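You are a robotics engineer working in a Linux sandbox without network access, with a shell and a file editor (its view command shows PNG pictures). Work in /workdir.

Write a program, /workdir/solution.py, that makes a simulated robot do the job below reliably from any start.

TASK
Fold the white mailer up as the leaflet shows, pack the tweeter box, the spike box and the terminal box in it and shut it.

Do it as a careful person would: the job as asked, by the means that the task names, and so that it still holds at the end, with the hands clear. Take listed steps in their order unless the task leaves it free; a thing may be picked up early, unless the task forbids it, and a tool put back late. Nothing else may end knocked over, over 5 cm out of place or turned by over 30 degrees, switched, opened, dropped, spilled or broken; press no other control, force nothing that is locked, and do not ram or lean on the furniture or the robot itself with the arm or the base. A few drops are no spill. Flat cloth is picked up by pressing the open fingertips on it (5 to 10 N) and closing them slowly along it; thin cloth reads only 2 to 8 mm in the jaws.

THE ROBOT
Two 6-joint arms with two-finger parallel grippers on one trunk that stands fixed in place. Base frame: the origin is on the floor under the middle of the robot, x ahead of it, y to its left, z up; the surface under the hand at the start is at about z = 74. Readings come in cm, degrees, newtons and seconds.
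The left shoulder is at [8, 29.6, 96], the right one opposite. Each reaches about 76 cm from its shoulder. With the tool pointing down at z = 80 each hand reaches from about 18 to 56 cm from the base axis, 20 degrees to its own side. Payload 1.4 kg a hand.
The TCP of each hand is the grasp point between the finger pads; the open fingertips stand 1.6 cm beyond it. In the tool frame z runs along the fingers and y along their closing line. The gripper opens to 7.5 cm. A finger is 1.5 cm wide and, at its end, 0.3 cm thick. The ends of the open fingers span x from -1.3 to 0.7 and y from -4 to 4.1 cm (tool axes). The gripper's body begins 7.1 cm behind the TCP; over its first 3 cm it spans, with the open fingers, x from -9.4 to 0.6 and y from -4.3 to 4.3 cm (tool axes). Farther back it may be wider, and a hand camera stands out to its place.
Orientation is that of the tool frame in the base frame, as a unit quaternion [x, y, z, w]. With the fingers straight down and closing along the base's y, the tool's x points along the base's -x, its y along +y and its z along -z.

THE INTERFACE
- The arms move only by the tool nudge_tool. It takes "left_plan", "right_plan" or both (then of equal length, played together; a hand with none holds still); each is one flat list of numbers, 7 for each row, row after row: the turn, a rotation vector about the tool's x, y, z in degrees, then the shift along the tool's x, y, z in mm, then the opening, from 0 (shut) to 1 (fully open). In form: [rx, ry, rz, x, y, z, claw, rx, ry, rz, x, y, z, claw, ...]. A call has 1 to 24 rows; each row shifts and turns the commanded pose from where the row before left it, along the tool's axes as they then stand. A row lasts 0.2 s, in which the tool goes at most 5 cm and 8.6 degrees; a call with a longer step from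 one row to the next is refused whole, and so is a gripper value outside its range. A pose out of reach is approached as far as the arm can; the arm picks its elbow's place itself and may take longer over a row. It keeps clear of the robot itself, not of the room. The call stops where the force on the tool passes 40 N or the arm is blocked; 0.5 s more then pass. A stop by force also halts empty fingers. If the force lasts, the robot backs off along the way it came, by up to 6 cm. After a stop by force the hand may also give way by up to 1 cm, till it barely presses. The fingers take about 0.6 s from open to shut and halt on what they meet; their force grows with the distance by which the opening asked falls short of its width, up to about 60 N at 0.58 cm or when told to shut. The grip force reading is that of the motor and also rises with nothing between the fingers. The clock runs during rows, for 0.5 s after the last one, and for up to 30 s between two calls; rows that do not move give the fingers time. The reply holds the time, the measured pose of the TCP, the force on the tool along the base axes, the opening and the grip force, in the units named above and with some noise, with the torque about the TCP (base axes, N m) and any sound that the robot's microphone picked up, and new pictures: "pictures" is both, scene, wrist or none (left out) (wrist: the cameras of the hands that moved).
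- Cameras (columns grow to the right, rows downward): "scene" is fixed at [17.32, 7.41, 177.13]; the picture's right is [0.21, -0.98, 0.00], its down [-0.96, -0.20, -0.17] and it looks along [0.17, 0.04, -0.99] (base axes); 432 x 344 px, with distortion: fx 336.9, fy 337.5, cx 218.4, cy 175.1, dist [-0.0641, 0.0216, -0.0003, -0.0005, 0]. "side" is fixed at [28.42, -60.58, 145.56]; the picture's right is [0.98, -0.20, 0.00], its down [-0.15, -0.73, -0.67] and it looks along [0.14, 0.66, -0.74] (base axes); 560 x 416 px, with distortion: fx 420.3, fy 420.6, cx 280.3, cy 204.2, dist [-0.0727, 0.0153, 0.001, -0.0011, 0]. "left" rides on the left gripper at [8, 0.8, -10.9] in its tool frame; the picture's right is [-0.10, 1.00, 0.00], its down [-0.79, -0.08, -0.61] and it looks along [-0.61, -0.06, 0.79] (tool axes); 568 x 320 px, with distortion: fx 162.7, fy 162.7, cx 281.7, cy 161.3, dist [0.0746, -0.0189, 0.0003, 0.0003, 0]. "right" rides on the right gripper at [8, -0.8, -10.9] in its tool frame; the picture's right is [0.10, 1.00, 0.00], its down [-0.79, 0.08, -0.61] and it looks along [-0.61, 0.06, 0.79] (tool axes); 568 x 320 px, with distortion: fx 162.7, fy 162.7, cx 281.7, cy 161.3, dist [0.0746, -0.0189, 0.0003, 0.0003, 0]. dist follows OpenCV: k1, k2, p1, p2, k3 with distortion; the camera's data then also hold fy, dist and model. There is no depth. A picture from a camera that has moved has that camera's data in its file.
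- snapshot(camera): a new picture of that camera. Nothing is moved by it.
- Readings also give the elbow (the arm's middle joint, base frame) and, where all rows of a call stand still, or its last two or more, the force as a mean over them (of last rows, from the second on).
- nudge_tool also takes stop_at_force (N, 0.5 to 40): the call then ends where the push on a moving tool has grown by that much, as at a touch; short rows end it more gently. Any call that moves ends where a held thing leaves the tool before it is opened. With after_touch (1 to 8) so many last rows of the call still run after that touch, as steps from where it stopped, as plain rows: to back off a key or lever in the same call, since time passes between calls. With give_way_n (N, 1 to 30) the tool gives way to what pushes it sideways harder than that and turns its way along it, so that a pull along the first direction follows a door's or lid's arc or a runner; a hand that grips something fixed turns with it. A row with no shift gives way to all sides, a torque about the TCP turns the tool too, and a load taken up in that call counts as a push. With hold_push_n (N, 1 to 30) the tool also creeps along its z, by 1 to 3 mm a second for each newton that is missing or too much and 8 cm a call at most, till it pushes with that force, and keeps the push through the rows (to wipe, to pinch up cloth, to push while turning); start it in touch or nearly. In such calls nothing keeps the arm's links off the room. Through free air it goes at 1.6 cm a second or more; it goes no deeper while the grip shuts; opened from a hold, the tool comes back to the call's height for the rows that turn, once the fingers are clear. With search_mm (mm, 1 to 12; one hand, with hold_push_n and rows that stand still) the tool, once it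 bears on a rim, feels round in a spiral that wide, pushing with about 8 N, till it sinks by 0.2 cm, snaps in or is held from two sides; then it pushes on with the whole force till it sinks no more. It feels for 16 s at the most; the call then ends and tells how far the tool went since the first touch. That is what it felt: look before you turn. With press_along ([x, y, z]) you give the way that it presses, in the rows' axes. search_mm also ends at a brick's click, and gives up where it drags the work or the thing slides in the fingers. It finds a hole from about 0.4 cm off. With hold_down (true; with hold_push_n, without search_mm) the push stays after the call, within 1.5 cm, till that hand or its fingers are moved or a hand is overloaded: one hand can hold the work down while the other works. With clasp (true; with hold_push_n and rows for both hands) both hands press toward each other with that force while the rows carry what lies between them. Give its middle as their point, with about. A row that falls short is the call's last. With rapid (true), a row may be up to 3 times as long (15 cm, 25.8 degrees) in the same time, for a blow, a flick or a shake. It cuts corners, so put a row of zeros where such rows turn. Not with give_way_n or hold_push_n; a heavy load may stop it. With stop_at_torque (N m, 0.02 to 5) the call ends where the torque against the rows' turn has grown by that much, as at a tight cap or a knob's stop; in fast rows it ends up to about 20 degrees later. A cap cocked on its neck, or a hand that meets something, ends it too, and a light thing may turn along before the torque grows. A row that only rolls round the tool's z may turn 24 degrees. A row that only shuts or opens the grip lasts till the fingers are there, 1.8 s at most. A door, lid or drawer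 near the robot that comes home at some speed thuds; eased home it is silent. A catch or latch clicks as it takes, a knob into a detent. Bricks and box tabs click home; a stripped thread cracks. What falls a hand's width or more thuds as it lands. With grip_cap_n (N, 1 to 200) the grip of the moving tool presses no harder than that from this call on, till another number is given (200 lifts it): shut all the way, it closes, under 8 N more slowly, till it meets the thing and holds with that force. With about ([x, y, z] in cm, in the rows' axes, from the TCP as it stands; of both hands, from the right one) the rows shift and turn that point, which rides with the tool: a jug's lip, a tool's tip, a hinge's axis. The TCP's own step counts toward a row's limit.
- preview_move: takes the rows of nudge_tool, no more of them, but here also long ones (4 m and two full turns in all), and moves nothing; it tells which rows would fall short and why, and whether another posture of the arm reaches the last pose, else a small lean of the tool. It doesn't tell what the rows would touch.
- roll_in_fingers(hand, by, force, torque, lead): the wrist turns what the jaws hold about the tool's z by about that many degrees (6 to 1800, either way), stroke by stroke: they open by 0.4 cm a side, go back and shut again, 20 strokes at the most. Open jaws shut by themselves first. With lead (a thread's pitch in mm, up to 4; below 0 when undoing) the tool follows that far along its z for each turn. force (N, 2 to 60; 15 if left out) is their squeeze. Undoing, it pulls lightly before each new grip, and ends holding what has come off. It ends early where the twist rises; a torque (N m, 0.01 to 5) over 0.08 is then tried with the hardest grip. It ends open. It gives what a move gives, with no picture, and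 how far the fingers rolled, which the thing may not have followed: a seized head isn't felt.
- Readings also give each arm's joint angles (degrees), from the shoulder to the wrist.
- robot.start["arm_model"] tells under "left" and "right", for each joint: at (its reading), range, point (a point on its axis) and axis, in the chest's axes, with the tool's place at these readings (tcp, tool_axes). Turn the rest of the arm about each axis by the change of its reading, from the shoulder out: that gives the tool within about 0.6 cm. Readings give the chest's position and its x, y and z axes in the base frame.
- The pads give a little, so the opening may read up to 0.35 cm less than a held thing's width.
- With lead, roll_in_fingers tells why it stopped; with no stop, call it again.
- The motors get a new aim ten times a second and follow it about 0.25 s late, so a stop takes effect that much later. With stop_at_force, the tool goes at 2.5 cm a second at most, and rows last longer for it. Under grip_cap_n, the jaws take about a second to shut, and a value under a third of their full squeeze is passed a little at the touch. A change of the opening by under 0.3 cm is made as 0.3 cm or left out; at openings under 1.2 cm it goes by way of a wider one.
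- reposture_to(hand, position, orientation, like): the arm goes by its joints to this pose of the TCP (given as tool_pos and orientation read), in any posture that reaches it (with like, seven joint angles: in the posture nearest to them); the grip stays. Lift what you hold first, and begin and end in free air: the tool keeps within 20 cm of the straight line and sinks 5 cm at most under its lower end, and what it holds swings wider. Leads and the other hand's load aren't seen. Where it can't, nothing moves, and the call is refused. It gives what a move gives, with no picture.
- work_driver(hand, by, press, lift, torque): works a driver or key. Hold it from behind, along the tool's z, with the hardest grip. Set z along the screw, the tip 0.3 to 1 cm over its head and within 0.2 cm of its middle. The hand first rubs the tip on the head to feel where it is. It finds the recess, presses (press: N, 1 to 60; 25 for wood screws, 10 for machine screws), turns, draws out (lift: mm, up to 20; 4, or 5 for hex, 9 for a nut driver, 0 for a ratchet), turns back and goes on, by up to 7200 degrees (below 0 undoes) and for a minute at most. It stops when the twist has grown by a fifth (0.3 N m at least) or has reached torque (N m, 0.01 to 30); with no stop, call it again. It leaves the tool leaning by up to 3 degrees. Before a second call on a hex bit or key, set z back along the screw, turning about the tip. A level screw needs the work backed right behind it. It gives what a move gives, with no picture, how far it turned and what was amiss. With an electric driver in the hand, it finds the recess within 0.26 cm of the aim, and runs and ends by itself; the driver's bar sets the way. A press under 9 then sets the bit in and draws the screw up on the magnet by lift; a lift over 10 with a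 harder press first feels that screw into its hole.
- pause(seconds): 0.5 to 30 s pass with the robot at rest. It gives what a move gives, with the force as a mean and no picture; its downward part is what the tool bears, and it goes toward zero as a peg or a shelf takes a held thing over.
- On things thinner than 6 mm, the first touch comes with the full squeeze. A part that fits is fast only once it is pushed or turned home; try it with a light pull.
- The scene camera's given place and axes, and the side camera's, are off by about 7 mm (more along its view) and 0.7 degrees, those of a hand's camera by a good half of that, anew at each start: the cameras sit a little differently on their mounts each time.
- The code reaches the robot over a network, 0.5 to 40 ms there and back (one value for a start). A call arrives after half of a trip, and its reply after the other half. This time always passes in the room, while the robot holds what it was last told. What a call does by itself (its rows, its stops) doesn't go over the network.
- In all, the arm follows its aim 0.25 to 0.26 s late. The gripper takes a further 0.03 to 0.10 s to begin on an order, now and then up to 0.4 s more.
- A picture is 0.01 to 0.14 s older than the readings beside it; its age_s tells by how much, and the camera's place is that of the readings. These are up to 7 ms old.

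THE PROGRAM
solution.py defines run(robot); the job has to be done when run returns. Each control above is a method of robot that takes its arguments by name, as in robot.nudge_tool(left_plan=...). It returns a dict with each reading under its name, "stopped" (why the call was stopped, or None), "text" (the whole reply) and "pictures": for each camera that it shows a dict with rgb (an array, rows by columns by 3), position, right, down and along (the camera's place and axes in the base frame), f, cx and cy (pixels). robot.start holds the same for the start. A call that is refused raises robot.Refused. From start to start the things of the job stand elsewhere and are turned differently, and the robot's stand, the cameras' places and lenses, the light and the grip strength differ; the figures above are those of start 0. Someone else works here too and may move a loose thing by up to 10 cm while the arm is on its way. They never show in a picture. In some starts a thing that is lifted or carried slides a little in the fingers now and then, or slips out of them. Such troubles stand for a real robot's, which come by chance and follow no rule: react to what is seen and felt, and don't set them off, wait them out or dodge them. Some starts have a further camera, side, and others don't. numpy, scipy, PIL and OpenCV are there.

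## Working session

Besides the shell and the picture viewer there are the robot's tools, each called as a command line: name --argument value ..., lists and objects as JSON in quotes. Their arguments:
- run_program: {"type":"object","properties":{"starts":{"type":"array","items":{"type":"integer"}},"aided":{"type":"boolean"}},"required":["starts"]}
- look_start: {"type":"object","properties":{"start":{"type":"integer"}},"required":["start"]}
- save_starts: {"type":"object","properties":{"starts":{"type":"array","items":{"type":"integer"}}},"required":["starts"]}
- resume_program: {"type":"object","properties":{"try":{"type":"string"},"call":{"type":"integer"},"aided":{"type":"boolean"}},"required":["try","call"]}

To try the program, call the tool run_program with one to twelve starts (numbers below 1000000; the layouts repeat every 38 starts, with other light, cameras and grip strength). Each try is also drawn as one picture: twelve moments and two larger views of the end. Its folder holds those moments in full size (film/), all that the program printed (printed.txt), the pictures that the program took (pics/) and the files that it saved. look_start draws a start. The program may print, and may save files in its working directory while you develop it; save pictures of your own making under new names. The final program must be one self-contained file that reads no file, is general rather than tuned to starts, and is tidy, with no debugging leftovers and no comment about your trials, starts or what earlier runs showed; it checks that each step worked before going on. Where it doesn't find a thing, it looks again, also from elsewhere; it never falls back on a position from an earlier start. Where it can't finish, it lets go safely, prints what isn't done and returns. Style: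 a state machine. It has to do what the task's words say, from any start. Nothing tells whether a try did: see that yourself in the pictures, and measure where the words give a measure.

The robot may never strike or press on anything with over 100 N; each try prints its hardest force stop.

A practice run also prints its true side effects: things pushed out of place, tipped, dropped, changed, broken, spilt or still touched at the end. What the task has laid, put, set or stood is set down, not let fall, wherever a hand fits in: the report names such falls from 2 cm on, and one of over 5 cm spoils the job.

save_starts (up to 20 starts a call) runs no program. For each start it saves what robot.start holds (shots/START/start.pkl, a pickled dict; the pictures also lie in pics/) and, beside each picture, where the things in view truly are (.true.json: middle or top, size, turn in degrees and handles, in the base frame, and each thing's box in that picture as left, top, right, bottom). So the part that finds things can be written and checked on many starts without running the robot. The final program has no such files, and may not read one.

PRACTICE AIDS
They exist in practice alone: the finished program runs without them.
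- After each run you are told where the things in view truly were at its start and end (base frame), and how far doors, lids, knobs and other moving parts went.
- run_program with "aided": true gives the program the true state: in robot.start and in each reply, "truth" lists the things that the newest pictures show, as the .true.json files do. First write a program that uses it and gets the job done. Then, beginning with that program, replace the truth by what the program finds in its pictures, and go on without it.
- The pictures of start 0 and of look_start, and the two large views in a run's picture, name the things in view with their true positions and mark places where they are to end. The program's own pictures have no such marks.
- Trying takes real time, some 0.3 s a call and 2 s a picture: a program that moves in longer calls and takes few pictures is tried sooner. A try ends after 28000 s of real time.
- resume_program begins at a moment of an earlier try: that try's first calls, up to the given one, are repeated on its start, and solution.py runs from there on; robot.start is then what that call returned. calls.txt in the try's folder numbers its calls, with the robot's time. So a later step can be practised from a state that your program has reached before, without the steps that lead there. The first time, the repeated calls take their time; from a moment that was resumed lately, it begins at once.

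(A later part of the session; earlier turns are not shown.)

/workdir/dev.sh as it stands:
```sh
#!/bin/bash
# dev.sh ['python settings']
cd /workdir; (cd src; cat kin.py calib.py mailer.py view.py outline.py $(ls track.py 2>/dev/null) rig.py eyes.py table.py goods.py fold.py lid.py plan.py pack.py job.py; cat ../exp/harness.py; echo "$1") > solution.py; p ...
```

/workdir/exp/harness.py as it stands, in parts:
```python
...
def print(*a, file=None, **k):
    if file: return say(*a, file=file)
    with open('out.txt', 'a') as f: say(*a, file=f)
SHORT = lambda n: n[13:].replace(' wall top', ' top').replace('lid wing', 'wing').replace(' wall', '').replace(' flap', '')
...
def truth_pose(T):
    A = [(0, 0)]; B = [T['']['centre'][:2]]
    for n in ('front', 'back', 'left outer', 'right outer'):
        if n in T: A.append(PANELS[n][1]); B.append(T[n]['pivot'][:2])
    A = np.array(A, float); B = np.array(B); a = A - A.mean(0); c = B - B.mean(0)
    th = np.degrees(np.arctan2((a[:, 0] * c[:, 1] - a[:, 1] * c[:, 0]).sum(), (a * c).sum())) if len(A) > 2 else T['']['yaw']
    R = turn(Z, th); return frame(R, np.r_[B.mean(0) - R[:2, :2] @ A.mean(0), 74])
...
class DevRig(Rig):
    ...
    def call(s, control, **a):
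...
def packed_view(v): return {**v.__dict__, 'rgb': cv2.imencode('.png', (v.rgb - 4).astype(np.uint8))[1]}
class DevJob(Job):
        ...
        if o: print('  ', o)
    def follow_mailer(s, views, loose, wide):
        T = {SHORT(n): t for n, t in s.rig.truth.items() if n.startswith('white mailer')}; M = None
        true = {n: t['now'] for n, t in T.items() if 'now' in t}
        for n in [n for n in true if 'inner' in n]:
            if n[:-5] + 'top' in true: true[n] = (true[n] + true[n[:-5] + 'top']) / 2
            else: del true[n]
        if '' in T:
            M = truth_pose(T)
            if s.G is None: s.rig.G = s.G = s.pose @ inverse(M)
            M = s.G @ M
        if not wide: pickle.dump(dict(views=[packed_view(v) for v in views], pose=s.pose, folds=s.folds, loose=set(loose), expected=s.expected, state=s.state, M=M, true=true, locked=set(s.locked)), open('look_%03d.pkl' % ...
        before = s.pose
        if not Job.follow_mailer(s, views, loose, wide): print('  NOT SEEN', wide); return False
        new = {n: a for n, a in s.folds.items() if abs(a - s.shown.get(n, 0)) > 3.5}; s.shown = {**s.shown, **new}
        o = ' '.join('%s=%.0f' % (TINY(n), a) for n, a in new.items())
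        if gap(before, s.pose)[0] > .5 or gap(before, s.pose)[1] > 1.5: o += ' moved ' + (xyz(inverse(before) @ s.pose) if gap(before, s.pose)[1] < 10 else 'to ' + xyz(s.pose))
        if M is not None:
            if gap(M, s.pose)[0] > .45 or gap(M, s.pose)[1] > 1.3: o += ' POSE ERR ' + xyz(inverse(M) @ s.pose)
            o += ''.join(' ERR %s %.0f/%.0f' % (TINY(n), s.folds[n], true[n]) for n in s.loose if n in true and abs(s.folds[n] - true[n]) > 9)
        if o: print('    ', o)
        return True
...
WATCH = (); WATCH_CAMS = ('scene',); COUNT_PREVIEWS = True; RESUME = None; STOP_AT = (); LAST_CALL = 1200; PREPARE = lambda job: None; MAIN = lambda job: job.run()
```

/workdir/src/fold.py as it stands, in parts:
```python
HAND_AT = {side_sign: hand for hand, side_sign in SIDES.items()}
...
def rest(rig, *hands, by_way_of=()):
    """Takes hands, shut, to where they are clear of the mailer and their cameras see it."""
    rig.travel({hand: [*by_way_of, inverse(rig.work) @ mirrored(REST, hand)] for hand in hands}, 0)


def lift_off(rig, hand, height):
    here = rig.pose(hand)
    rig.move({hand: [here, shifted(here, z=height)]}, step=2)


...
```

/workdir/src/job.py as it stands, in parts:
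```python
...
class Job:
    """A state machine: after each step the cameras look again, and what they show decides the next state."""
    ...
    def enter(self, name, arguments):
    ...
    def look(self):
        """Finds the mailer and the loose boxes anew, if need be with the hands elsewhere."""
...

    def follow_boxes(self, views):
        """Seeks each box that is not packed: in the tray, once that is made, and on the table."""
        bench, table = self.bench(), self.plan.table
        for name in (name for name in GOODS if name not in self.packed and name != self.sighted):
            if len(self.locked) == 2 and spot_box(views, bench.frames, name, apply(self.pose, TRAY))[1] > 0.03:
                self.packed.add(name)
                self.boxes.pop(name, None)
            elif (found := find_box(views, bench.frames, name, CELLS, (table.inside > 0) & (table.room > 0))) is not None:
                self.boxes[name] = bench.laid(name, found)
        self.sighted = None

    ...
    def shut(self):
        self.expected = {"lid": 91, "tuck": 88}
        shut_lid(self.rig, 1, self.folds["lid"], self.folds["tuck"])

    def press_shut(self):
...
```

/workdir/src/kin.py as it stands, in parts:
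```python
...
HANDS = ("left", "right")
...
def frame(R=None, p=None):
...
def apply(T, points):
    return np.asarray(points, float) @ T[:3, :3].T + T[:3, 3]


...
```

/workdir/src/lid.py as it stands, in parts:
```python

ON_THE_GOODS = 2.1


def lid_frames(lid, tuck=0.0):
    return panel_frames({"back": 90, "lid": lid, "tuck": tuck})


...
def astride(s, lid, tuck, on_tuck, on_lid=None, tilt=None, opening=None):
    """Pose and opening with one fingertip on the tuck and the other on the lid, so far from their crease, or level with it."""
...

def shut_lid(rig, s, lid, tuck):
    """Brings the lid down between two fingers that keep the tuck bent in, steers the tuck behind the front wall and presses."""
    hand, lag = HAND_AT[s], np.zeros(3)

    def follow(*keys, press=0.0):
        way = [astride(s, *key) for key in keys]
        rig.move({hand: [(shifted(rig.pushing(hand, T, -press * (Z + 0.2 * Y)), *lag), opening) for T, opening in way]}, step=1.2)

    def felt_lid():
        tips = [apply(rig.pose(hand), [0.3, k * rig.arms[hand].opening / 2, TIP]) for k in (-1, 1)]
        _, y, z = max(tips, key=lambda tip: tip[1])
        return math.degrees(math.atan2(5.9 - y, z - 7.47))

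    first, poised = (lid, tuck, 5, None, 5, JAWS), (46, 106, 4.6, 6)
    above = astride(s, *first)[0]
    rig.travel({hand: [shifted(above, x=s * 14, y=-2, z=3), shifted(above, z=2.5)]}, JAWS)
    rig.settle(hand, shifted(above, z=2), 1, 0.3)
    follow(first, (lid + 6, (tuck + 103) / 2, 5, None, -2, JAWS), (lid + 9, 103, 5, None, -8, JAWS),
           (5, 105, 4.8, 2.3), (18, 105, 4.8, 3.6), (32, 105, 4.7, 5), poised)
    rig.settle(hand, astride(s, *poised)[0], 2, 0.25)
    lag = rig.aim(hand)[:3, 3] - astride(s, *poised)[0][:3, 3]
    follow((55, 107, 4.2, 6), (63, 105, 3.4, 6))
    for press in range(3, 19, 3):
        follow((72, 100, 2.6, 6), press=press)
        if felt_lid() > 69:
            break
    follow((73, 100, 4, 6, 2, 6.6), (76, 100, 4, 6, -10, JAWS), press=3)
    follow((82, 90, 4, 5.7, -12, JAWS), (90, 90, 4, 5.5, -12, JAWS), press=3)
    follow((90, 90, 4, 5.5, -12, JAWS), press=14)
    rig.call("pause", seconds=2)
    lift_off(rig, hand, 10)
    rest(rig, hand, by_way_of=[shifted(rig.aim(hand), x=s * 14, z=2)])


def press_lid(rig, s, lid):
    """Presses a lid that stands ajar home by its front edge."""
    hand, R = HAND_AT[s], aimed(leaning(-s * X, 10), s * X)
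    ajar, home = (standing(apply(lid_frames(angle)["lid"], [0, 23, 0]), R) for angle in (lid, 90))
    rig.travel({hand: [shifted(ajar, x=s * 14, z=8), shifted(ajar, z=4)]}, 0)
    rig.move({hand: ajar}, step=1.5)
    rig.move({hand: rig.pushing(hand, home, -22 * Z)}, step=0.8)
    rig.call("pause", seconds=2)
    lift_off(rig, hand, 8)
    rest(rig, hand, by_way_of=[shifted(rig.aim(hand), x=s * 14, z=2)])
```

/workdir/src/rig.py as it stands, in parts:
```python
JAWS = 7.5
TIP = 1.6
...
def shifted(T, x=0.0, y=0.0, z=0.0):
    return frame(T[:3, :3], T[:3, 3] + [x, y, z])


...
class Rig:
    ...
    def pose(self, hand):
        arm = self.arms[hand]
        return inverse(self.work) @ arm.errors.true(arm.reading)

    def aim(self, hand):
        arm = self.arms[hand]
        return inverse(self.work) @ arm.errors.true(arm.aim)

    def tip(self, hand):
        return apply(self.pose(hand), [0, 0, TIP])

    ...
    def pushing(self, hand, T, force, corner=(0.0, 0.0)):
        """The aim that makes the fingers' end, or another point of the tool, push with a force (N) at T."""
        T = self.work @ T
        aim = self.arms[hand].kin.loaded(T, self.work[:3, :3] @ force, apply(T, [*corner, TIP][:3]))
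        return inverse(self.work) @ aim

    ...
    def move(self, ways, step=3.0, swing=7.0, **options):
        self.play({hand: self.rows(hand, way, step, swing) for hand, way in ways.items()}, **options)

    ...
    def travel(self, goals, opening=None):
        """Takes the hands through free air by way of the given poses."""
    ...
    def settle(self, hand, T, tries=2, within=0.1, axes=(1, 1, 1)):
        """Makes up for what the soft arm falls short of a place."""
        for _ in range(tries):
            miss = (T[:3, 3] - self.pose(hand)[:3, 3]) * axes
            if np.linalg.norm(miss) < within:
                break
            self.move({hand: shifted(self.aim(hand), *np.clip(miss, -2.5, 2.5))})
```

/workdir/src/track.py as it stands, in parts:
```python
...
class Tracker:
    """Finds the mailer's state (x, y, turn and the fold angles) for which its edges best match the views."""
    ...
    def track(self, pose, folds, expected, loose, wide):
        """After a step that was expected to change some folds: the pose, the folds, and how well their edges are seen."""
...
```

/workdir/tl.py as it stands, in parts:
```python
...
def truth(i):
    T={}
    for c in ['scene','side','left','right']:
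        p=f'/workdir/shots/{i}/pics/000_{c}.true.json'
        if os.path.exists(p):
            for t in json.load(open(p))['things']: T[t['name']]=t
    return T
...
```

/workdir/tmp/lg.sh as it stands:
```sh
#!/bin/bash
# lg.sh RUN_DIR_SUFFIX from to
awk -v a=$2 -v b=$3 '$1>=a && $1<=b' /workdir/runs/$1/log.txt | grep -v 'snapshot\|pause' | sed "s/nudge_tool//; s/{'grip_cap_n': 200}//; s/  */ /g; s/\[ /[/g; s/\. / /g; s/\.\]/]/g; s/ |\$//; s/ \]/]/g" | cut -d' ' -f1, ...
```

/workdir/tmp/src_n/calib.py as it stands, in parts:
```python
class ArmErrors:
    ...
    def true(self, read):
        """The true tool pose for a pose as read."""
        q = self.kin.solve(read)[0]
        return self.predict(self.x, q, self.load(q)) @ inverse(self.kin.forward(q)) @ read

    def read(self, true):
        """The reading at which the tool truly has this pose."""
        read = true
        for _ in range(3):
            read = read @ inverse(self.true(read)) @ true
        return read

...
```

View /workdir/tmp/a.png

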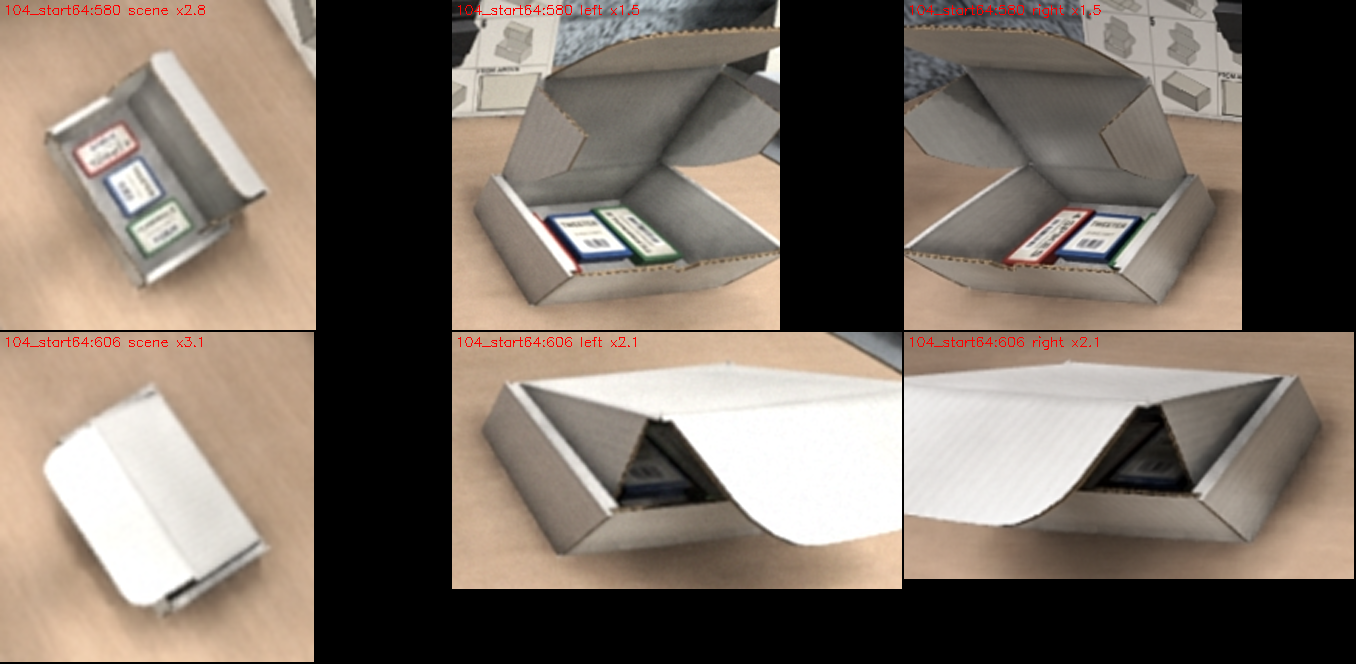

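```bash
cd /workdir; ./dev.sh "RESUME=('104_start64',580); WATCH=('lid','tuck','left wing','right wing','front'); WATCH_CAMS=('scene','left')
def MAIN(job):
    job.rig.ROWS=3; job.enter('shut',[])"
```

```text
(no output)
```

resume_program --try "104_start64" --call 580 --aided true

```text
start 64: the program ran to its end; ended at 962 s after 111 calls; force stops 0; side effects: none; picture: runs/105_start64/film.png
truly, at the start (base frame, cm): white mailer middle [27.1, 9.8, 74.1], turned -94.0 degrees; tweeter box middle [24.7, 43.1, 74.9], turned -5.0 degrees; white mailer inside top [27.5, 9.8, 74.3], turned -94.0 degrees; spike box middle [33.2, -30.6, 74.8], turned -93.0 degrees; terminal box middle [35.9, -16.9, 74.8], turned 94.0 degrees; white mailer right outer wall middle [26.2, -4.2, 74.1], turned to -0.0 degrees (shut 90.0, open 0.0); white mailer right wall top middle [25.9, -8.1, 74.1], turned to 0.0 degrees (shut 90.0, open 0.0); white mailer right inner wall middle [25.7, -12.0, 74.1], turned to 0.0 degrees (shut 90.0, open 0.0); white mailer right back ear middle [35.7, -3.4, 74.1], turned to 0.0 degrees (shut 90.0, open 0.0); white mailer right front ear middle [16.9, -2.2, 74.1], turned to -0.0 degrees (shut 90.0, open 0.0); white mailer back wall middle [36.6, 9.2, 74.1], turned to -0.0 degrees (shut 90.0, open 0.0); white mailer left outer wall middle [28.0, 23.8, 74.1], turned to -0.0 degrees (shut 90.0, open 0.0); white mailer right lid wing middle [45.2, -3.3, 74.1], turned to 0.0 degrees (shut 90.0, open 0.0); white mailer front wall middle [17.6, 10.4, 74.1], turned to -0.0 degrees (shut 90.0, open 0.0); white mailer left wall top middle [28.2, 27.8, 74.1], turned to 0.0 degrees (shut 90.0, open 0.0); white mailer left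 back ear middle [37.3, 21.8, 74.1], turned to 0.0 degrees (shut 90.0, open 0.0)
truly, at the end (base frame, cm): white mailer left wall top middle [39.7, 10.9, 81.5], turned to 78.7 degrees (shut 90.0, open 0.0); white mailer right wall top middle [40.2, -9.1, 81.5], turned to 77.8 degrees (shut 90.0, open 0.0); white mailer left outer wall middle [39.7, 11.2, 77.8], turned to 89.7 degrees (shut 90.0, open 0.0); white mailer right outer wall middle [40.2, -9.4, 77.8], turned to 89.7 degrees (shut 90.0, open 0.0); white mailer left inner wall middle [39.7, 10.5, 78.0], turned to 100.7 degrees (shut 90.0, open 0.0); white mailer left lid wing middle [39.9, 10.0, 78.5], turned to 91.4 degrees (shut 90.0, open 0.0); white mailer right inner wall middle [40.2, -8.7, 78.0], turned to 101.5 degrees (shut 90.0, open 0.0); white mailer right lid wing middle [40.3, -8.1, 78.5], turned to 93.4 degrees (shut 90.0, open 0.0); red plug middle [43.8, -50.6, 74.7], turned -90.0 degrees; red lead middle [31.4, -53.0, 74.3]; white mailer lid middle [40.0, 0.9, 81.2], turned to 91.5 degrees (shut 90.0, open 0.0); white mailer front wall middle [34.0, 0.8, 77.8], turned to 89.5 degrees (shut 90.0, open 0.0); red plug middle [43.8, -55.4, 74.7], turned -90.0 degrees; white mailer back wall middle [45.8, 1.0, 77.8], turned to 90.8 degrees (shut 90.0, open 0.0); test amplifier middle [58.5, -55.5, 77.7], turned -90.0 degrees
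truly, parts that move: white mailer right outer wall turns from 90 (shut) to 0 (open) degrees: -0 at the start, -0.1 to 90.4 on the way, 89.7 at the end; white mailer right wall top turns from 90 (shut) to 0 (open) degrees: 0 at the start, -0.5 to 80.4 on the way, 77.8 at the end; white mailer right inner wall turns from 90 (shut) to 0 (open) degrees: 0 at the start, 0 to 131.4 on the way, 101.5 at the end; white mailer right back ear turns from 90 (shut) to 0 (open) degrees: 0 at the start, -73.1 to 156.8 on the way, 89.6 at the end; white mailer right front ear turns from 90 (shut) to 0 (open) degrees: -0 at the start, -35.5 to 157.2 on the way, 89.5 at the end; white mailer back wall turns from 90 (shut) to 0 (open) degrees: -0 at the start, -0.1 to 159.9 on the way, 90.8 at the end; white mailer left outer wall turns from 90 (shut) to 0 (open) degrees: -0 at the start, -0 to 90.4 on the way, 89.7 at the end; white mailer right lid wing turns from 90 (shut) to 0 (open) degrees: 0 at the start, 0 to 167.3 on the way, 93.4 at the end
DONE
```

```bash
cd /workdir; tmp/lg.sh 105_start64 0 2000 | cut -c1-150; python3 - <<'E'
exec(open('/workdir/off.py').read())
for k in [(46,106,4.6,6),(55, 107, 4.2, 6), (63, 105, 3.4, 6),(72, 100, 2.6, 6)]:
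    T,o=astride(1,*k); F=lid_frames(*k[:2]); print(k,apply(T,[0,0,TIP]),o,apply(F['tuck'],[0,31.3,0]))
E
```

```text
581 r [27.5 -2.5 21.1] z [-3 10] aim [27.5 -2.3 21.1] F [0 -0 -1] g 7.5 | ? ? Lwing=91 Rwing=94 ?
584 r [25.4 -0.1 22.5] z [-6 9] aim [25.4 0.1 22.6] F [0 -1 -2] g 7.5 | ? ? Lwing=91 Rwing=94 ?
587 r [22.8 2.2 23.7] z [-9 8] aim [22.9 2.4 23.9] F [0 -3 -1] g 7.5 | ? tuck=51 Lwing=91 Rwing=94 ?
590 r [20 4.3 24.8] z [-12 7] aim [19.9 4.4 25] F [1 -2 -1] g 7.5 | lid=-10 tuck=51 Lwing=91 Rwing=94 ?
593 r [16.6 5.9 25.8] z [-14 6] aim [16.4 6 25.9] F [1 -3 -1] g 7.5 | lid=-10 tuck=51 Lwing=91 Rwing=94 ?
596 r [6.2 8.2 25.6] z [-18 10] aim [6.1 8.4 25.8] F [2 -3 -1] g 7.5 | lid=-10 tuck=51 Lwing=91 Rwing=94 ?
599 r [1.2 8.3 25.6] z [-20 13] aim [1.2 8.5 25.6] F [2 -2 -1] g 7.5 | lid=-10 tuck=51 Lwing=91 Rwing=94 ? M(0.1 0.1 -1)
602 r [1 8.8 25.2] z [-20 13] aim [1.2 8.8 25.2] F [2 -4 -2] g 7.5 | lid=-10 tuck=51 Lwing=91 Rwing=94 ? M(0.1 0.1 -1)
605 r [1 7.7 22.6] z [-20 10] aim [1.2 7.7 22.4] F [-2 2 2] g 7.5 | lid=-7 tuck=61 Lwing=91 Rwing=94 ?
608 r [1 5.7 21] z [-22 7] aim [1.2 5.6 20.4] F [-0 2 1] g 7.5 | lid=-1 tuck=75 Lwing=91 Rwing=94 front=90
611 r [1.1 4.6 18.3] z [-22 2] aim [1.2 4.8 17.4] F [2 -3 2] g 7.5 | lid=5 tuck=97 Lwing=91 Rwing=94 front=90
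614 r [1 1.6 17.2] z [-17 -8] aim [1.2 2.2 16.5] F [-2 1 3] g 5.0 | lid=14 tuck=92 Lwing=91 Rwing=93 front=90
617 r [0.9 0.2 15.9] z [-16 -8] aim [1.2 0.5 14.8] F [-2 3 5] g 5.3 | lid=23 tuck=92 Lwing=91 Rwing=93 front=90
620 r [1 -1.3 13.5] z [-16 -4] aim [1.2 -0.8 12.5] F [-1 0 3] g 6.0 | lid=37 tuck=94 Lwing=91 Rwing=93 front=90
623 r [1 -1.7 12.4] z [-16 -1] aim [1.2 -1.3 11.5] F [-1 1 3] g 6.7 | lid=43 tuck=93 Lwing=91 Rwing=93 front=90
626 r [1.1 -1.4 11.8] z [-16 -1] aim [1.4 -0.9 10.5] F [-1 -2 4] g 6.7 | lid=44 tuck=99 Lwing=91 Rwing=93 front=90
629 r [1.1 -1.2 11.5] z [-16 -0] aim [1.5 -0.7 10.1] F [-0 -2 4] g 6.7 | lid=46 tuck=103 Lwing=91 Rwing=93 front=90
632 r [1 -1.4 10.2] z [-16 8] aim [1.5 -1.5 8.5] F [1 -2 7] g 6.2 | lid=54 tuck=112 Lwing=91 Rwing=93 front=90
635 r [1 -2.2 8.5] z [-16 8] aim [2.2 -3 6.5] F [0 -2 7] g 6.2 | lid=74 tuck=102 Lwing=91 Rwing=93 front=90
638 r [1 -2.2 8.5] z [-16 8] aim [2.2 -3 6.5] F [0 -2 7] g 6.2 | lid=74 tuck=102 Lwing=91 Rwing=93 front=90
641 r [1.1 -2.6 8.1] z [-16 -9] aim [1.9 -3.1 7.4] F [0 -1 1] g 7.0 | lid=92 tuck=88 ? Rwing=93 front=90
644 r [1.1 -2.6 8.1] z [-16 -9] aim [1.9 -3.1 7.4] F [-0 -1 2] g 7.5 | lid=92 tuck=88 ? Rwing=93 front=90 M(0.2 0.2 -0)
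647 r [1 -2.7 8] z [-16 -10] aim [1.9 -3.7 6.3] F [1 -1 10] g 7.5 | lid=92 tuck=88 ? Rwing=93 front=90 M(0.2 0.2 -0)
650 r [0.9 -2.9 7.9] z [-16 -10] aim [3 -5.4 4] F [-1 0 16] g 7.5 | lid=92 tuck=88 ? Rwing=93 front=90 M(0.2 0.2 -0)
653 r [1 -2.9 7.8] z [-15 -10] aim [3.4 -5.9 3.3] F [1 -0 19] g 7.5 | lid=92 tuck=88 ? Rwing=93 front=90 M(0.2 0.2 -0)
657 r [0.9 -2.7 8.2] z [-16 -9] aim [1 -2.9 7.8] F [-0 -0 3] g 7.5 | lid=92 tuck=88 ? Rwing=93 front=90 M(0.2 0.2 -0)
660 r [1.3 -3 13.5] z [-15 -10] aim [1 -2.9 13.8] F [0 0 -2] g 7.5 | lid=92 tuck=88 ? Rwing=93 front=90 M(0.2 0.2 -0)
663 r [1.4 -2.9 17.6] z [-15 -10] aim [1 -2.9 17.8] F [2 -3 -1] g 7.5 | lid=92 tuck=88 Lwing=91 Rwing=93 front=90 M(0.2 0.2 -0)
666 r [12.3 -2.3 19.3] z [-15 -10] aim [12.4 -2.4 19.5] F [-2 3 0] g 0.0 | lid=92 tuck=88 ? Rwing=93 front=90 M(0.2 0.2 -0)
669 r [18.2 -2.9 19.8] z [-13 -5] aim [18.3 -2.9 19.9] F [-1 1 0] g 0.0 | lid=92 tuck=88 ? Rwing=93 front=90
672 r [21.2 -3.4 19.8] z [-11 -1] aim [21.3 -3.2 20] F [-1 2 0] g 0.0 | lid=92 ? ? Rwing=93 ? M(0.2 0.2 -0)
675 r [24 -3.8 19.6] z [-8 3] aim [24.1 -3.7 19.9] F [-1 2 0] g 0.0 | ? ? Lwing=91 Rwing=93 ? M(0.2 0.2 -0)
678 r [26.6 -4.3 19.7] z [-5 6] aim [26.5 -4.2 19.8] F [0 1 1] g 0.0 | ? ? Lwing=91 Rwing=93 ? M(0.2 0.2 -0)
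681 r [28.9 -4.9 19.4] z [-1 10] aim [28.8 -4.7 19.5] F [-1 2 -0] g 0.0 | ? ? Lwing=91 Rwing=93 ? M(0.2 0.2 -0)
684 r [29.4 -5 19.4] z [0 10] aim [29.3 -4.8 19.4] F [-0 2 -0] g 0.0 | ? ? Lwing=91 Rwing=93 ? M(0.2 0.2 -0)
(46, 106, 4.6, 6) [ 1.21 -1.26 11.47] 6.712602612474328 [ 0.   -5.58  9.62]
(55, 107, 4.2, 6) [ 1.21 -1.7  10.48] 6.472164658128958 [ 0.   -5.67  7.76]
(63, 105, 3.4, 6) [ 1.21 -2.02  9.8 ] 6.307197527189227 [ 0.   -5.82  6.2 ]
(72, 100, 2.6, 6) [ 1.21 -2.37  8.95] 6.319477433107765 [ 0.   -6.05  4.45]
```

```bash
cd /workdir; ./dev.sh "RESUME=('104_start64',580)
def MAIN(job):
    M,f=true_now(job,'scene','left','side','right'); print(xyz(inverse(job.pose)@M),f)"
```

```text
(no output)
```

resume_program --try "104_start64" --call 589 --aided true

```text
start 64: the program ran to its end; ended at 940 s after 4 calls; force stops 0; side effects: mailer lid is still touched; mailer flap is still touched; picture: runs/106_start64/film.png
truly, at the start (base frame, cm): white mailer middle [27.1, 9.8, 74.1], turned -94.0 degrees; tweeter box middle [24.7, 43.1, 74.9], turned -5.0 degrees; white mailer inside top [27.5, 9.8, 74.3], turned -94.0 degrees; spike box middle [33.2, -30.6, 74.8], turned -93.0 degrees; terminal box middle [35.9, -16.9, 74.8], turned 94.0 degrees; white mailer right outer wall middle [26.2, -4.2, 74.1], turned to -0.0 degrees (shut 90.0, open 0.0); white mailer right wall top middle [25.9, -8.1, 74.1], turned to 0.0 degrees (shut 90.0, open 0.0); white mailer right inner wall middle [25.7, -12.0, 74.1], turned to 0.0 degrees (shut 90.0, open 0.0); white mailer right back ear middle [35.7, -3.4, 74.1], turned to 0.0 degrees (shut 90.0, open 0.0); white mailer right front ear middle [16.9, -2.2, 74.1], turned to -0.0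 degrees (shut 90.0, open 0.0); white mailer back wall middle [36.6, 9.2, 74.1], turned to -0.0 degrees (shut 90.0, open 0.0); white mailer left outer wall middle [28.0, 23.8, 74.1], turned to -0.0 degrees (shut 90.0, open 0.0); white mailer right lid wing middle [45.2, -3.3, 74.1], turned to 0.0 degrees (shut 90.0, open 0.0); white mailer front wall middle [17.6, 10.4, 74.1], turned to -0.0 degrees (shut 90.0, open 0.0); white mailer left wall top middle [28.2, 27.8, 74.1], turned to 0.0 degrees (shut 90.0, open 0.0); white mailer left back ear middle [37.3, 21.8, 74.1], turned to 0.0 degrees (shut 90.0, open 0.0)
truly, at the end (base frame, cm): white mailer middle [40.6, 1.1, 74.1], turned -88.0 degrees; tweeter box middle [40.9, 1.2, 75.2], turned -89.0 degrees; terminal box middle [41.0, -4.6, 75.1], turned 2.0 degrees; white mailer tuck flap middle [35.8, 1.0, 84.7], turned to 103.9 degrees (shut 90.0, open 0.0); white mailer lid middle [41.7, 1.1, 84.6], turned to 56.5 degrees (shut 90.0, open 0.0); white mailer right lid wing middle [40.5, -8.0, 82.3], turned to 93.4 degrees (shut 90.0, open 0.0); white mailer front wall middle [34.7, 0.9, 77.8], turned to 90.7 degrees (shut 90.0, open 0.0); white mailer right wall top middle [40.9, -8.9, 81.5], turned to 77.8 degrees (shut 90.0, open 0.0); white mailer left lid wing middle [40.0, 10.2, 82.3], turned to 91.4 degrees (shut 90.0, open 0.0); white mailer right inner wall middle [40.8, -8.6, 78.0], turned to 101.6 degrees (shut 90.0, open 0.0); white mailer back wall middle [46.5, 1.2, 77.8], turned to 90.0 degrees (shut 90.0, open 0.0); white mailer right outer wall middle [40.9, -9.3, 77.8], turned to 89.7 degrees (shut 90.0, open 0.0); white mailer left wall top middle [40.3, 11.1, 81.5], turned to 78.6 degrees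 (shut 90.0, open 0.0); white mailer left outer wall middle [40.3, 11.4, 77.8], turned to 89.7 degrees (shut 90.0, open 0.0); mailer leaflet middle [78.3, 7.2, 87.3], turned -94.0 degrees
truly, parts that move: white mailer right outer wall turns from 90 (shut) to 0 (open) degrees: -0 at the start, -0 to 89.7 on the way, 89.7 at the end; white mailer right wall top turns from 90 (shut) to 0 (open) degrees: 0 at the start, 0 to 78.6 on the way, 77.8 at the end; white mailer right inner wall turns from 90 (shut) to 0 (open) degrees: 0 at the start, 0 to 101.6 on the way, 101.6 at the end; white mailer right back ear turns from 90 (shut) to 0 (open) degrees: 0 at the start, 0 to 0 on the way, 0 at the end; white mailer right front ear turns from 90 (shut) to 0 (open) degrees: -0 at the start, -0 to -0 on the way, -0 at the end; white mailer back wall turns from 90 (shut) to 0 (open) degrees: -0 at the start, -0 to 91 on the way, 90 at the end; white mailer left outer wall turns from 90 (shut) to 0 (open) degrees: -0 at the start, -0 to 89.7 on the way, 89.7 at the end; white mailer right lid wing turns from 90 (shut) to 0 (open) degrees: 0 at the start, 0 to 93.5 on the way, 93.4 at the end
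DONE
```

```bash
cd /workdir; cat runs/106_start64/out.txt; for d in runs/103_* runs/104_*; do n=$(grep -m1 "^#[0-9]* shut" $d/out.txt | cut -c2- | cut -d' ' -f1); echo -n "${d#runs/} "; tmp/lg.sh ${d#runs/} $((n+3)) $((n+8)) | sed 's/l \[-2[^|]*| //' | awk '{printf "%s,%s/%s,%s(%s,%s) ", $4,$5,$11,$12,$15,$16}' | tr -d '[]'; echo; done
```

```text
(0.0 0.9 0) {'tuck': 103.9, 'lid': 56.5, 'right wing': 93.4, 'front': 90.7, 'right top': 77.8, 'left wing': 91.4, 'right inner': 101.6, 'back': 90.0, 'right outer': 89.7, 'left top': 78.6, 'left inner': 100.7, 'left outer': 89.7}
DONE
t=919 real 2
103_start0 -1.8,12.2/-1.3,11.5(-0,3) -1.3,11.3/-0.7,10.7(-3,4) -1.6,10.2/-1.5,9(-1,4) -2.3,8.8/-3,7.1(-1,6) -2.7,8.9/-3.1,8(-0,2) -2.8,8.2/-3.7,6.8(3,7) 
103_start10 -1.6,12.4/-1.3,11.5(-2,2) -1.3,11.6/-1,10.5(-2,4) -1.5,10.3/-1.7,8.8(-1,6) -2.3,8.7/-3.2,6.9(-3,7) -2.7,8.6/-3.3,7.8(-2,2) -2.8,8.1/-4,6.7(1,8) 
103_start11 -1.7,12.3/-1.3,11.5(-1,2) -1.3,11.6/-0.9,10.7(-1,3) -1.2,10.3/-1.6,9(-0,3) -1,10.3/-1.6,9(-0,4) -1.2,9.2/-3.1,7(-1,8) -1.6,8.7/-4.3,6(0,8) 
103_start13 -1.5,12.5/-1.3,11.5(-1,4) -1.2,11.7/-1,10.5(-1,4) -1.2,10.4/-1.8,8.8(-1,2) -1.3,10.1/-1.8,8.8(-0,6) -2,8.7/-3.3,6.8(-3,8) -2.5,8.5/-3.4,7.8(-0,3) 
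103_start14 -1.5,12.3/-1.3,11.5(1,2) -1.3,11.8/-1,10.7(-1,4) -1.2,11.6/-1,10.3(-1,3) -1.4,10.2/-1.8,8.7(-1,1) -1.4,10.1/-1.8,8.7(-3,6) -2.1,8.6/-3.2,6.7(-2,6) 
103_start15 -1.6,12.4/-1.3,11.5(2,4) -1.4,11.7/-0.9,10.5(-1,5) -1.3,11.5/-0.8,10.3(-3,4) -1.3,10.1/-1.6,8.6(-1,6) -1.8,8.8/-3.1,6.6(-1,7) -2.2,8.9/-3.2,7.5(-1,4) 
103_start17 -1.7,12.4/-1.3,11.5(0,4) -1.4,11.8/-0.8,10.5(-4,6) -1.2,11.4/-0.7,10.2(-2,5) -1.4,10.1/-1.5,8.5(-1,6) -2.2,8.4/-2.9,6.6(-2,8) -2.6,8.2/-3.1,7.5(-2,3) 
103_start2 -1.8,12.4/-1.3,11.5(1,4) -1.5,11.7/-0.8,10.6(-4,5) -1.5,11.8/-0.6,10.4(-0,2) -1.3,11.5/-0.6,10.4(-3,6) -1.2,10.1/-1.3,8.7(-2,3) -1.7,8.8/-2.8,6.7(-2,7) 
103_start21 -1.2,12.4/-1.3,11.5(1,3) -1.2,12.2/-1.4,10.5(0,5) -1,11.5/-1.4,9.8(-1,8) -1.1,9.8/-2.2,8.1(-1,2) -1.3,9.7/-2.2,8.1(-0,6) -1.8,8.4/-3.6,6.2(-1,8) 
103_start3 -1.3,11.8/-0.9,10.5(-1,4) -1.2,11.4/-0.9,10.1(-2,5) -1,10/-1.6,8.4(0,3) -1.4,8.7/-3.1,6.4(-1,8) -1.7,8.4/-4.2,5.4(-0,9) -1.9,8.8/-3.2,7.4(-1,4) 
103_start6 -1.6,11.7/-0.5,10.7(-4,6) -1.1,11.5/-0.2,10.5(-4,3) -1,10.5/-0.9,8.8(-0,1) -0.9,10.3/-0.9,8.8(-2,9) -1.5,8.7/-2.4,6.8(-2,7) -1.9,8.5/-2.6,7.7(-2,1) 
103_start8 -1.4,12.4/-1.3,11.5(0,3) -1.1,11.7/-1.1,10.5(-3,4) -1.2,11.7/-1.3,10.3(-1,5) -1.3,10.2/-2,8.6(-0,6) -2,8.7/-3.5,6.7(-2,8) -2.4,8.6/-3.7,7.6(-1,3) 
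104_start50 -1.2,12.9/-1.3,11.5(1,3) -1,11.5/-1.3,10.1(0,6) -1.2,10.3/-2.1,8.4(-0,2) -1.3,10.2/-2.1,8.4(-3,7) -2.1,8.5/-3.5,6.5(-2,7) -2.6,8.3/-3.7,7.4(-0,3) 
104_start56 -1.4,12.5/-1.3,11.5(1,3) -1.1,12/-1.2,10.4(0,5) -0.9,11.4/-1.3,9.9(-1,4) -1.1,10/-2.1,8.2(-0,6) -1.8,8.6/-3.5,6.2(-1,9) -2.4,8.2/-3.7,7.2(-1,3) 
104_start57 -1.6,12.2/-1.3,11.5(1,2) -1.3,11.8/-0.9,10.7(-0,4) -1.3,11.6/-0.9,10.4(-2,4) -1.3,10.1/-1.6,8.7(-1,4) -1.9,9/-3.1,6.8(-1,8) -2.4,8/-4.2,5.7(-3,9) 
104_start58 -1.4,12.4/-1.3,11.5(1,2) -1,11.7/-1.2,10.6(-1,4) -1,11.6/-1.4,10.4(0,4) -1.6,10.4/-2.2,8.7(-1,2) -1.6,10.3/-2.2,8.7(-1,7) -2.4,8/-3.6,6.8(1,4) 
104_start60 -1.4,12.3/-1.3,11.5(1,3) -1,11.7/-1.1,10.6(-1,3) -1,11.5/-1.3,10.4(-0,3) -1.4,10.5/-2.1,8.7(-1,5) -2.4,8.2/-3.6,6.7(-1,4) -2.8,8.5/-3.7,7.6(-1,2) 
104_start61 -1.4,12.5/-1.3,11.5(-0,2) -1.1,11.7/-1.1,10.4(-0,5) -1,11.6/-1.2,10.2(0,3) -1.3,10.4/-2,8.5(-0,2) -1.3,10.2/-2,8.5(-3,7) -2.2,8.3/-3.5,6.5(-0,5) 
104_start62 -1.4,11.9/-0.9,10.6(-1,4) -1.2,11.5/-0.8,10.2(-3,3) -1.4,10.2/-1.6,8.5(-2,6) -2.2,8.3/-3.1,6.5(-2,5) -2.6,8.2/-3.2,7.4(-2,3) -2.7,8/-3.8,6.3(1,8) 
104_start63 -1.4,12.4/-1.3,11.5(-0,2) -1.2,11.7/-1.1,10.5(-1,4) -1.2,10.3/-1.9,8.8(-0,2) -1.3,10.2/-1.9,8.8(-1,7) -2,8.8/-3.3,6.9(-1,7) -2.5,8.6/-3.5,7.8(-1,2) 
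104_start64 -1.9,12.3/-1.3,11.5(0,3) -1.7,12/-0.6,10.7(-4,4) -1.5,11.6/-0.2,10.1(-3,6) -1.4,10.7/-1,8.4(-2,4) -1,10.7/-1,8.4(0,2) -1,10.4/-1,8.4(-5,10) 
104_start66 -1.2,12.4/-1.3,11.5(-1,2) -1.2,11.6/-1.3,10.5(0,4) -1.3,10.3/-2,8.8(-1,4) -2.1,8.8/-3.5,6.9(-1,6) -2.6,8.7/-3.7,7.8(-1,2) -2.8,8/-4.3,6.7(1,9) 
104_start67 -1.5,12.4/-1.3,11.5(1,4) -1.3,11.7/-1,10.6(-2,4) -1.3,10/-1.8,8.9(0,5) -1.8,9/-3.3,6.9(-1,8) -2.2,8.4/-4.4,5.9(-0,8) -2.4,8.6/-3.4,7.9(-1,3) 
104_start69 -1.7,12.3/-1.3,11.5(1,3) -1.4,11.8/-0.8,10.6(-3,4) -1.2,11.5/-0.7,10.3(-3,5) -1.3,10.1/-1.5,8.7(-1,7) -1.9,8.9/-2.9,6.7(-1,8) -2.4,8.3/-3.1,7.6(-2,2) 
```

```bash
cd /workdir; python3 - <<'E'
s=open('src/lid.py').read()
s=s.replace('''    def follow(*keys, press=0.0):
        way = [astride(s, *key) for key in keys]
        rig.move({hand: [(shifted(rig.pushing(hand, T, -press * (Z + 0.2 * Y)), *lag), opening) for T, opening in way]}, step=1.2)
''','''    def follow(*keys, press=0.0, pinch=0.0):
        way = [astride(s, *key) for key in keys]
        rig.move({hand: [(shifted(rig.pushing(hand, T, -press * (Z + 0.2 * Y)), *lag + Y * pinch / 2), opening - pinch)
                         for T, opening in way]}, step=1.2)
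''')
s=s.replace('''    follow((55, 107, 4.2, 6), (63, 105, 3.4, 6))
    for press in range(3, 19, 3):
        follow((72, 100, 2.6, 6), press=press)
        if felt_lid() > 69:
            break
''','''    for press, pinch in PINCHES:
        if felt_lid() < 62:
            follow((50, 107, 4.4, 6), (55, 107, 4.2, 6), (63, 105, 3.4, 6), pinch=pinch)
        follow((72, 100, 2.6, 6), press=press, pinch=pinch)
        if felt_lid() > 69:
            break
''')
s=s.replace('''ON_THE_GOODS = 2.1
''','''ON_THE_GOODS = 2.1
PINCHES = (3, 0.2), (5, 0.7), (7, 1.2), (10, 0.7), (14, 0.2), (18, 0.2)
''')
s=s.replace("rig.settle(hand, astride(s, *poised)[0], 2, 0.25)","rig.settle(hand, astride(s, *poised)[0], 2, 0.25, (1, 0.5, 1))")
open('src/lid.py','w').write(s)
E
cat > tmp/sh.sh <<'E'
#!/bin/bash
# sh.sh RUN CALL dy [extra]
cd /workdir; ./dev.sh "RESUME=('$1',$2); WATCH=('lid','tuck'); WATCH_CAMS=('scene','left')
$4
def MAIN(job):
    job.rig.work=job.rig.work@frame(p=[0,$3,0]); job.enter('shut',[])"
E
chmod +x tmp/sh.sh; tmp/sh.sh 104_start64 580 -0.9
```

```text
(no output)
```

resume_program --try "104_start64" --call 580 --aided true

```text
start 64: the program ran to its end; ended at 948 s after 39 calls; force stops 0; side effects: none; picture: runs/107_start64/film.png
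truly, at the start (base frame, cm): white mailer middle [27.1, 9.8, 74.1], turned -94.0 degrees; tweeter box middle [24.7, 43.1, 74.9], turned -5.0 degrees; white mailer inside top [27.5, 9.8, 74.3], turned -94.0 degrees; spike box middle [33.2, -30.6, 74.8], turned -93.0 degrees; terminal box middle [35.9, -16.9, 74.8], turned 94.0 degrees; white mailer right outer wall middle [26.2, -4.2, 74.1], turned to -0.0 degrees (shut 90.0, open 0.0); white mailer right wall top middle [25.9, -8.1, 74.1], turned to 0.0 degrees (shut 90.0, open 0.0); white mailer right inner wall middle [25.7, -12.0, 74.1], turned to 0.0 degrees (shut 90.0, open 0.0); white mailer right back ear middle [35.7, -3.4, 74.1], turned to 0.0 degrees (shut 90.0, open 0.0); white mailer right front ear middle [16.9, -2.2, 74.1], turned to -0.0 degrees (shut 90.0, open 0.0); white mailer back wall middle [36.6, 9.2, 74.1], turned to -0.0 degrees (shut 90.0, open 0.0); white mailer left outer wall middle [28.0, 23.8, 74.1], turned to -0.0 degrees (shut 90.0, open 0.0); white mailer right lid wing middle [45.2, -3.3, 74.1], turned to 0.0 degrees (shut 90.0, open 0.0); white mailer front wall middle [17.6, 10.4, 74.1], turned to -0.0 degrees (shut 90.0, open 0.0); white mailer left wall top middle [28.2, 27.8, 74.1], turned to 0.0 degrees (shut 90.0, open 0.0); white mailer left back ear middle [37.3, 21.8, 74.1], turned to 0.0 degrees (shut 90.0, open 0.0)
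truly, at the end (base frame, cm): white mailer middle [39.9, 0.9, 74.1], turned -89.0 degrees; tweeter box middle [40.2, 1.0, 75.2], turned -90.0 degrees; spike box middle [39.8, 6.8, 75.1], turned -179.0 degrees; terminal box middle [40.2, -4.8, 75.1], turned 1.0 degrees; white mailer left wall top middle [39.7, 10.9, 81.5], turned to 79.0 degrees (shut 90.0, open 0.0); white mailer left lid wing middle [39.2, 10.0, 82.5], turned to 91.4 degrees (shut 90.0, open 0.0); white mailer right wall top middle [40.0, -9.1, 81.5], turned to 78.2 degrees (shut 90.0, open 0.0); white mailer right lid wing middle [39.5, -8.1, 82.5], turned to 93.3 degrees (shut 90.0, open 0.0); white mailer left outer wall middle [39.7, 11.3, 77.8], turned to 89.7 degrees (shut 90.0, open 0.0); white mailer right outer wall middle [40.0, -9.4, 77.8], turned to 89.7 degrees (shut 90.0, open 0.0); white mailer tuck flap middle [33.0, 0.8, 87.7], turned to 41.2 degrees (shut 90.0, open 0.0); red plug middle [43.8, -50.6, 74.7], turned -90.0 degrees; white mailer lid middle [40.9, 0.9, 84.8], turned to 53.7 degrees (shut 90.0, open 0.0); red lead middle [31.4, -53.0, 74.3]; white mailer front wall middle [34.0, 0.8, 77.8], turned to 90.8 degrees (shut 90.0, open 0.0); red plug middle [43.8, -55.4, 74.7], turned -90.0 degrees
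truly, parts that move: white mailer right outer wall turns from 90 (shut) to 0 (open) degrees: -0 at the start, -0 to 89.7 on the way, 89.7 at the end; white mailer right wall top turns from 90 (shut) to 0 (open) degrees: 0 at the start, 0 to 78.6 on the way, 78.2 at the end; white mailer right inner wall turns from 90 (shut) to 0 (open) degrees: 0 at the start, 0 to 101.2 on the way, 101.2 at the end; white mailer right back ear turns from 90 (shut) to 0 (open) degrees: 0 at the start, 0 to 0 on the way, 0 at the end; white mailer right front ear turns from 90 (shut) to 0 (open) degrees: -0 at the start, -0 to -0 on the way, -0 at the end; white mailer back wall turns from 90 (shut) to 0 (open) degrees: -0 at the start, -0 to 91.1 on the way, 91 at the end; white mailer left outer wall turns from 90 (shut) to 0 (open) degrees: -0 at the start, -0 to 89.7 on the way, 89.7 at the end; white mailer right lid wing turns from 90 (shut) to 0 (open) degrees: 0 at the start, 0 to 93.5 on the way, 93.3 at the end
DONE
```

```bash
cd /workdir; cat > tmp/last.sh <<'E'
#!/bin/bash
cd /workdir; tmp/lg.sh $(ls runs | tail -1) ${1:-0} ${2:-9999} | sed 's/l \[-2[^|]*| //' | grep -v reposture | cut -c1-140
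E
chmod +x tmp/last.sh; tmp/last.sh | sed -n '3,18p'
```

```text
587 r [1 -1.6 12.3] z [-16 -0] aim [1.2 -1.3 11.5] F [0 -1 1] g 6.5 | lid=48 tuck=85 M(0.2 1.0 -1)
590 r [1.2 -1.6 11.7] z [-16 -1] aim [1.5 -1.1 10.7] F [-1 -2 4] g 6.8 | lid=52 tuck=82 M(0.2 1.0 -1)
593 r [1.1 -2.1 9.8] z [-16 6] aim [1.5 -1.8 9] F [-2 -0 4] g 6.1 | lid=68 tuck=81 M(0.2 1.0 -1)
596 r [1.1 -2.7 8] z [-16 7] aim [2.1 -3.2 7] F [-2 -0 3] g 6.1 | lid=82 tuck=57 M(0.2 1.0 -1)
599 r [1.2 -2.9 8.8] z [-16 -10] aim [1.9 -3.5 8] F [1 -1 1] g 7.5 | lid=85 tuck=52 M(0.2 1.1 -1)
602 r [1 -3.1 8.5] z [-16 -10] aim [1.8 -4.1 6.8] F [-1 1 9] g 7.5 | lid=86 tuck=45 M(0.2 1.1 -1)
605 r [1 -3.3 8.2] z [-15 -10] aim [3.4 -6.3 3.9] F [1 -0 18] g 7.5 | lid=87 tuck=40 M(0.2 1.1 -1)
609 r [1.3 -3.4 17.7] z [-14 -10] aim [1 -3.3 18.2] F [0 -1 -1] g 7.5 | lid=54 tuck=41 M(0.2 1.0 -1)
612 r [29.3 -4 19.4] z [0 10] aim [29.3 -3.9 19.4] F [1 1 1] g 0.0 | lid=54 tuck=41 M(0.2 1.0 -1)
```

```bash
cd /workdir; python3 - <<'E'
s=open('src/lid.py').read()
a=s.index("def shut_lid("); b=s.index("def press_lid(")
new='''def shut_lid(rig, s, lid, tuck, glance):
    """Brings the lid down between two fingers that keep the tuck bent in, steers the tuck behind the front wall and presses.

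    Before the tuck's edge reaches the wall, the fingers pinch it inward until a glance shows that it will pass."""
    hand, lag, pinch = HAND_AT[s], np.zeros(3), 0.0

    def follow(*keys, press=0.0, pinch=0.0):
        way = [astride(s, *key) for key in keys]
        rig.move({hand: [(shifted(rig.pushing(hand, T, -press * (Z + 0.2 * Y)), *lag + Y * pinch / 2), opening - pinch)
                         for T, opening in way]}, step=1.2)

    def felt_lid():
        tips = [apply(rig.pose(hand), [0.3, k * rig.arms[hand].opening / 2, TIP]) for k in (-1, 1)]
        _, y, z = max(tips, key=lambda tip: tip[1])
        return math.degrees(math.atan2(5.9 - y, z - 7.47))

    first, poised = (lid, tuck, 5, None, 5, JAWS), (46, 106, 4.6, 6)
    above = astride(s, *first)[0]
    rig.travel({hand: [shifted(above, x=s * 14, y=-2, z=3), shifted(above, z=2.5)]}, JAWS)
    rig.settle(hand, shifted(above, z=2), 1, 0.3)
    follow(first, (lid + 6, (tuck + 103) / 2, 5, None, -2, JAWS), (lid + 9, 103, 5, None, -8, JAWS),
           (5, 105, 4.8, 2.3), (18, 105, 4.8, 3.6), (32, 105, 4.7, 5), poised)
    rig.settle(hand, astride(s, *poised)[0], 2, 0.25, (1, 0.5, 1))
    lag = rig.aim(hand)[:3, 3] - astride(s, *poised)[0][:3, 3]
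    for _ in range(4):
        short = TUCKED_IN - apply(lid_frames(*glance(*poised[:2]))["tuck"], [0, 31.3, 0])[1]
        if short < 0.2 or pinch > 1.5:
            break
        pinch += np.clip(0.75 * short, 0.32, 1.0)
        follow(poised, pinch=pinch)
    for press, more in ((3, 0), (5, 0.5), (7, 1), (10, 0.5), (14, 0), (18, 0)):
        if felt_lid() < 62:
            follow((50, 107, 4.4, 6), (55, 107, 4.2, 6), (63, 105, 3.4, 6), pinch=pinch + more)
        follow((72, 100, 2.6, 6), press=press, pinch=pinch + more)
        if felt_lid() > 69:
            break
    follow((73, 100, 4, 6, 2, 6.6), (76, 100, 4, 6, -10, JAWS), press=3)
    follow((82, 90, 4, 5.7, -12, JAWS), (90, 90, 4, 5.5, -12, JAWS), press=3)
    follow((90, 90, 4, 5.5, -12, JAWS), press=14)
    rig.call("pause", seconds=2)
    lift_off(rig, hand, 10)
    rest(rig, hand, by_way_of=[shifted(rig.aim(hand), x=s * 14, z=2)])


'''
s=s[:a]+new+s[b:]
s=s.replace("PINCHES = (3, 0.2), (5, 0.7), (7, 1.2), (10, 0.7), (14, 0.2), (18, 0.2)\n","TUCKED_IN = -5.3\n")
open('src/lid.py','w').write(s)
s=open('src/job.py').read()
s=s.replace('''self.folds["lid"], self.folds["tuck"])
''','''self.folds["lid"], self.folds["tuck"], self.glance)
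''')
s=s.replace('''    def follow_boxes(self''','''    def glance(self, lid, tuck):
        """The angles of lid and tuck while a hand holds them at about these."""
        views = self.eyes.look("scene", *HANDS)
        _, folds, quality = Tracker(views).track(self.pose, {**self.folds, "lid": lid, "tuck": tuck}, {}, ("lid", "tuck"), False)
        return (folds["lid"], folds["tuck"]) if quality > 0.13 else (lid, tuck)

    def follow_boxes(self''')
open('src/job.py','w').write(s)
s=open('exp/harness.py').read()
s=s.replace('''    def follow_mailer(s,''','''    def glance(s, lid, tuck):
        s.rig.truth = {}; seen = []; look = s.eyes.look
        s.eyes.look = lambda *c: seen.extend(look(*c)) or seen
        try: got = Job.glance(s, lid, tuck)
        finally: del s.eyes.look
        T = {SHORT(n): t for n, t in s.rig.truth.items() if n.startswith('white mailer')}; true = {n: t['now'] for n, t in T.items() if 'now' in t}
        M = s.G @ truth_pose(T) if '' in T else None
        pickle.dump(dict(views=[packed_view(v) for v in seen], pose=s.pose, folds=s.folds, loose=set(), expected={'lid': lid, 'tuck': tuck}, state='glance', M=M, true=true, hand=s.rig.pose('right'), opening=s.rig.arms['right'].opening), open('glance_%03d.pkl' % s.rig.n, 'wb'))
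        edge = lambda l, t: apply(lid_frames(l, t)['tuck'], [0, 31.3, 0])[1]
        print('   G %.0f,%.0f:%.1f' % (*got, edge(*got)) + ('/%.0f,%.0f:%.1f' % (true['lid'], true['tuck'], edge(true['lid'], true['tuck'])) if 'lid' in true and 'tuck' in true else ''))
        return got
    def follow_mailer(s,''')
open('exp/harness.py','w').write(s)
E
tmp/sh.sh 104_start64 580 -0.9
```

```text
(no output)
```

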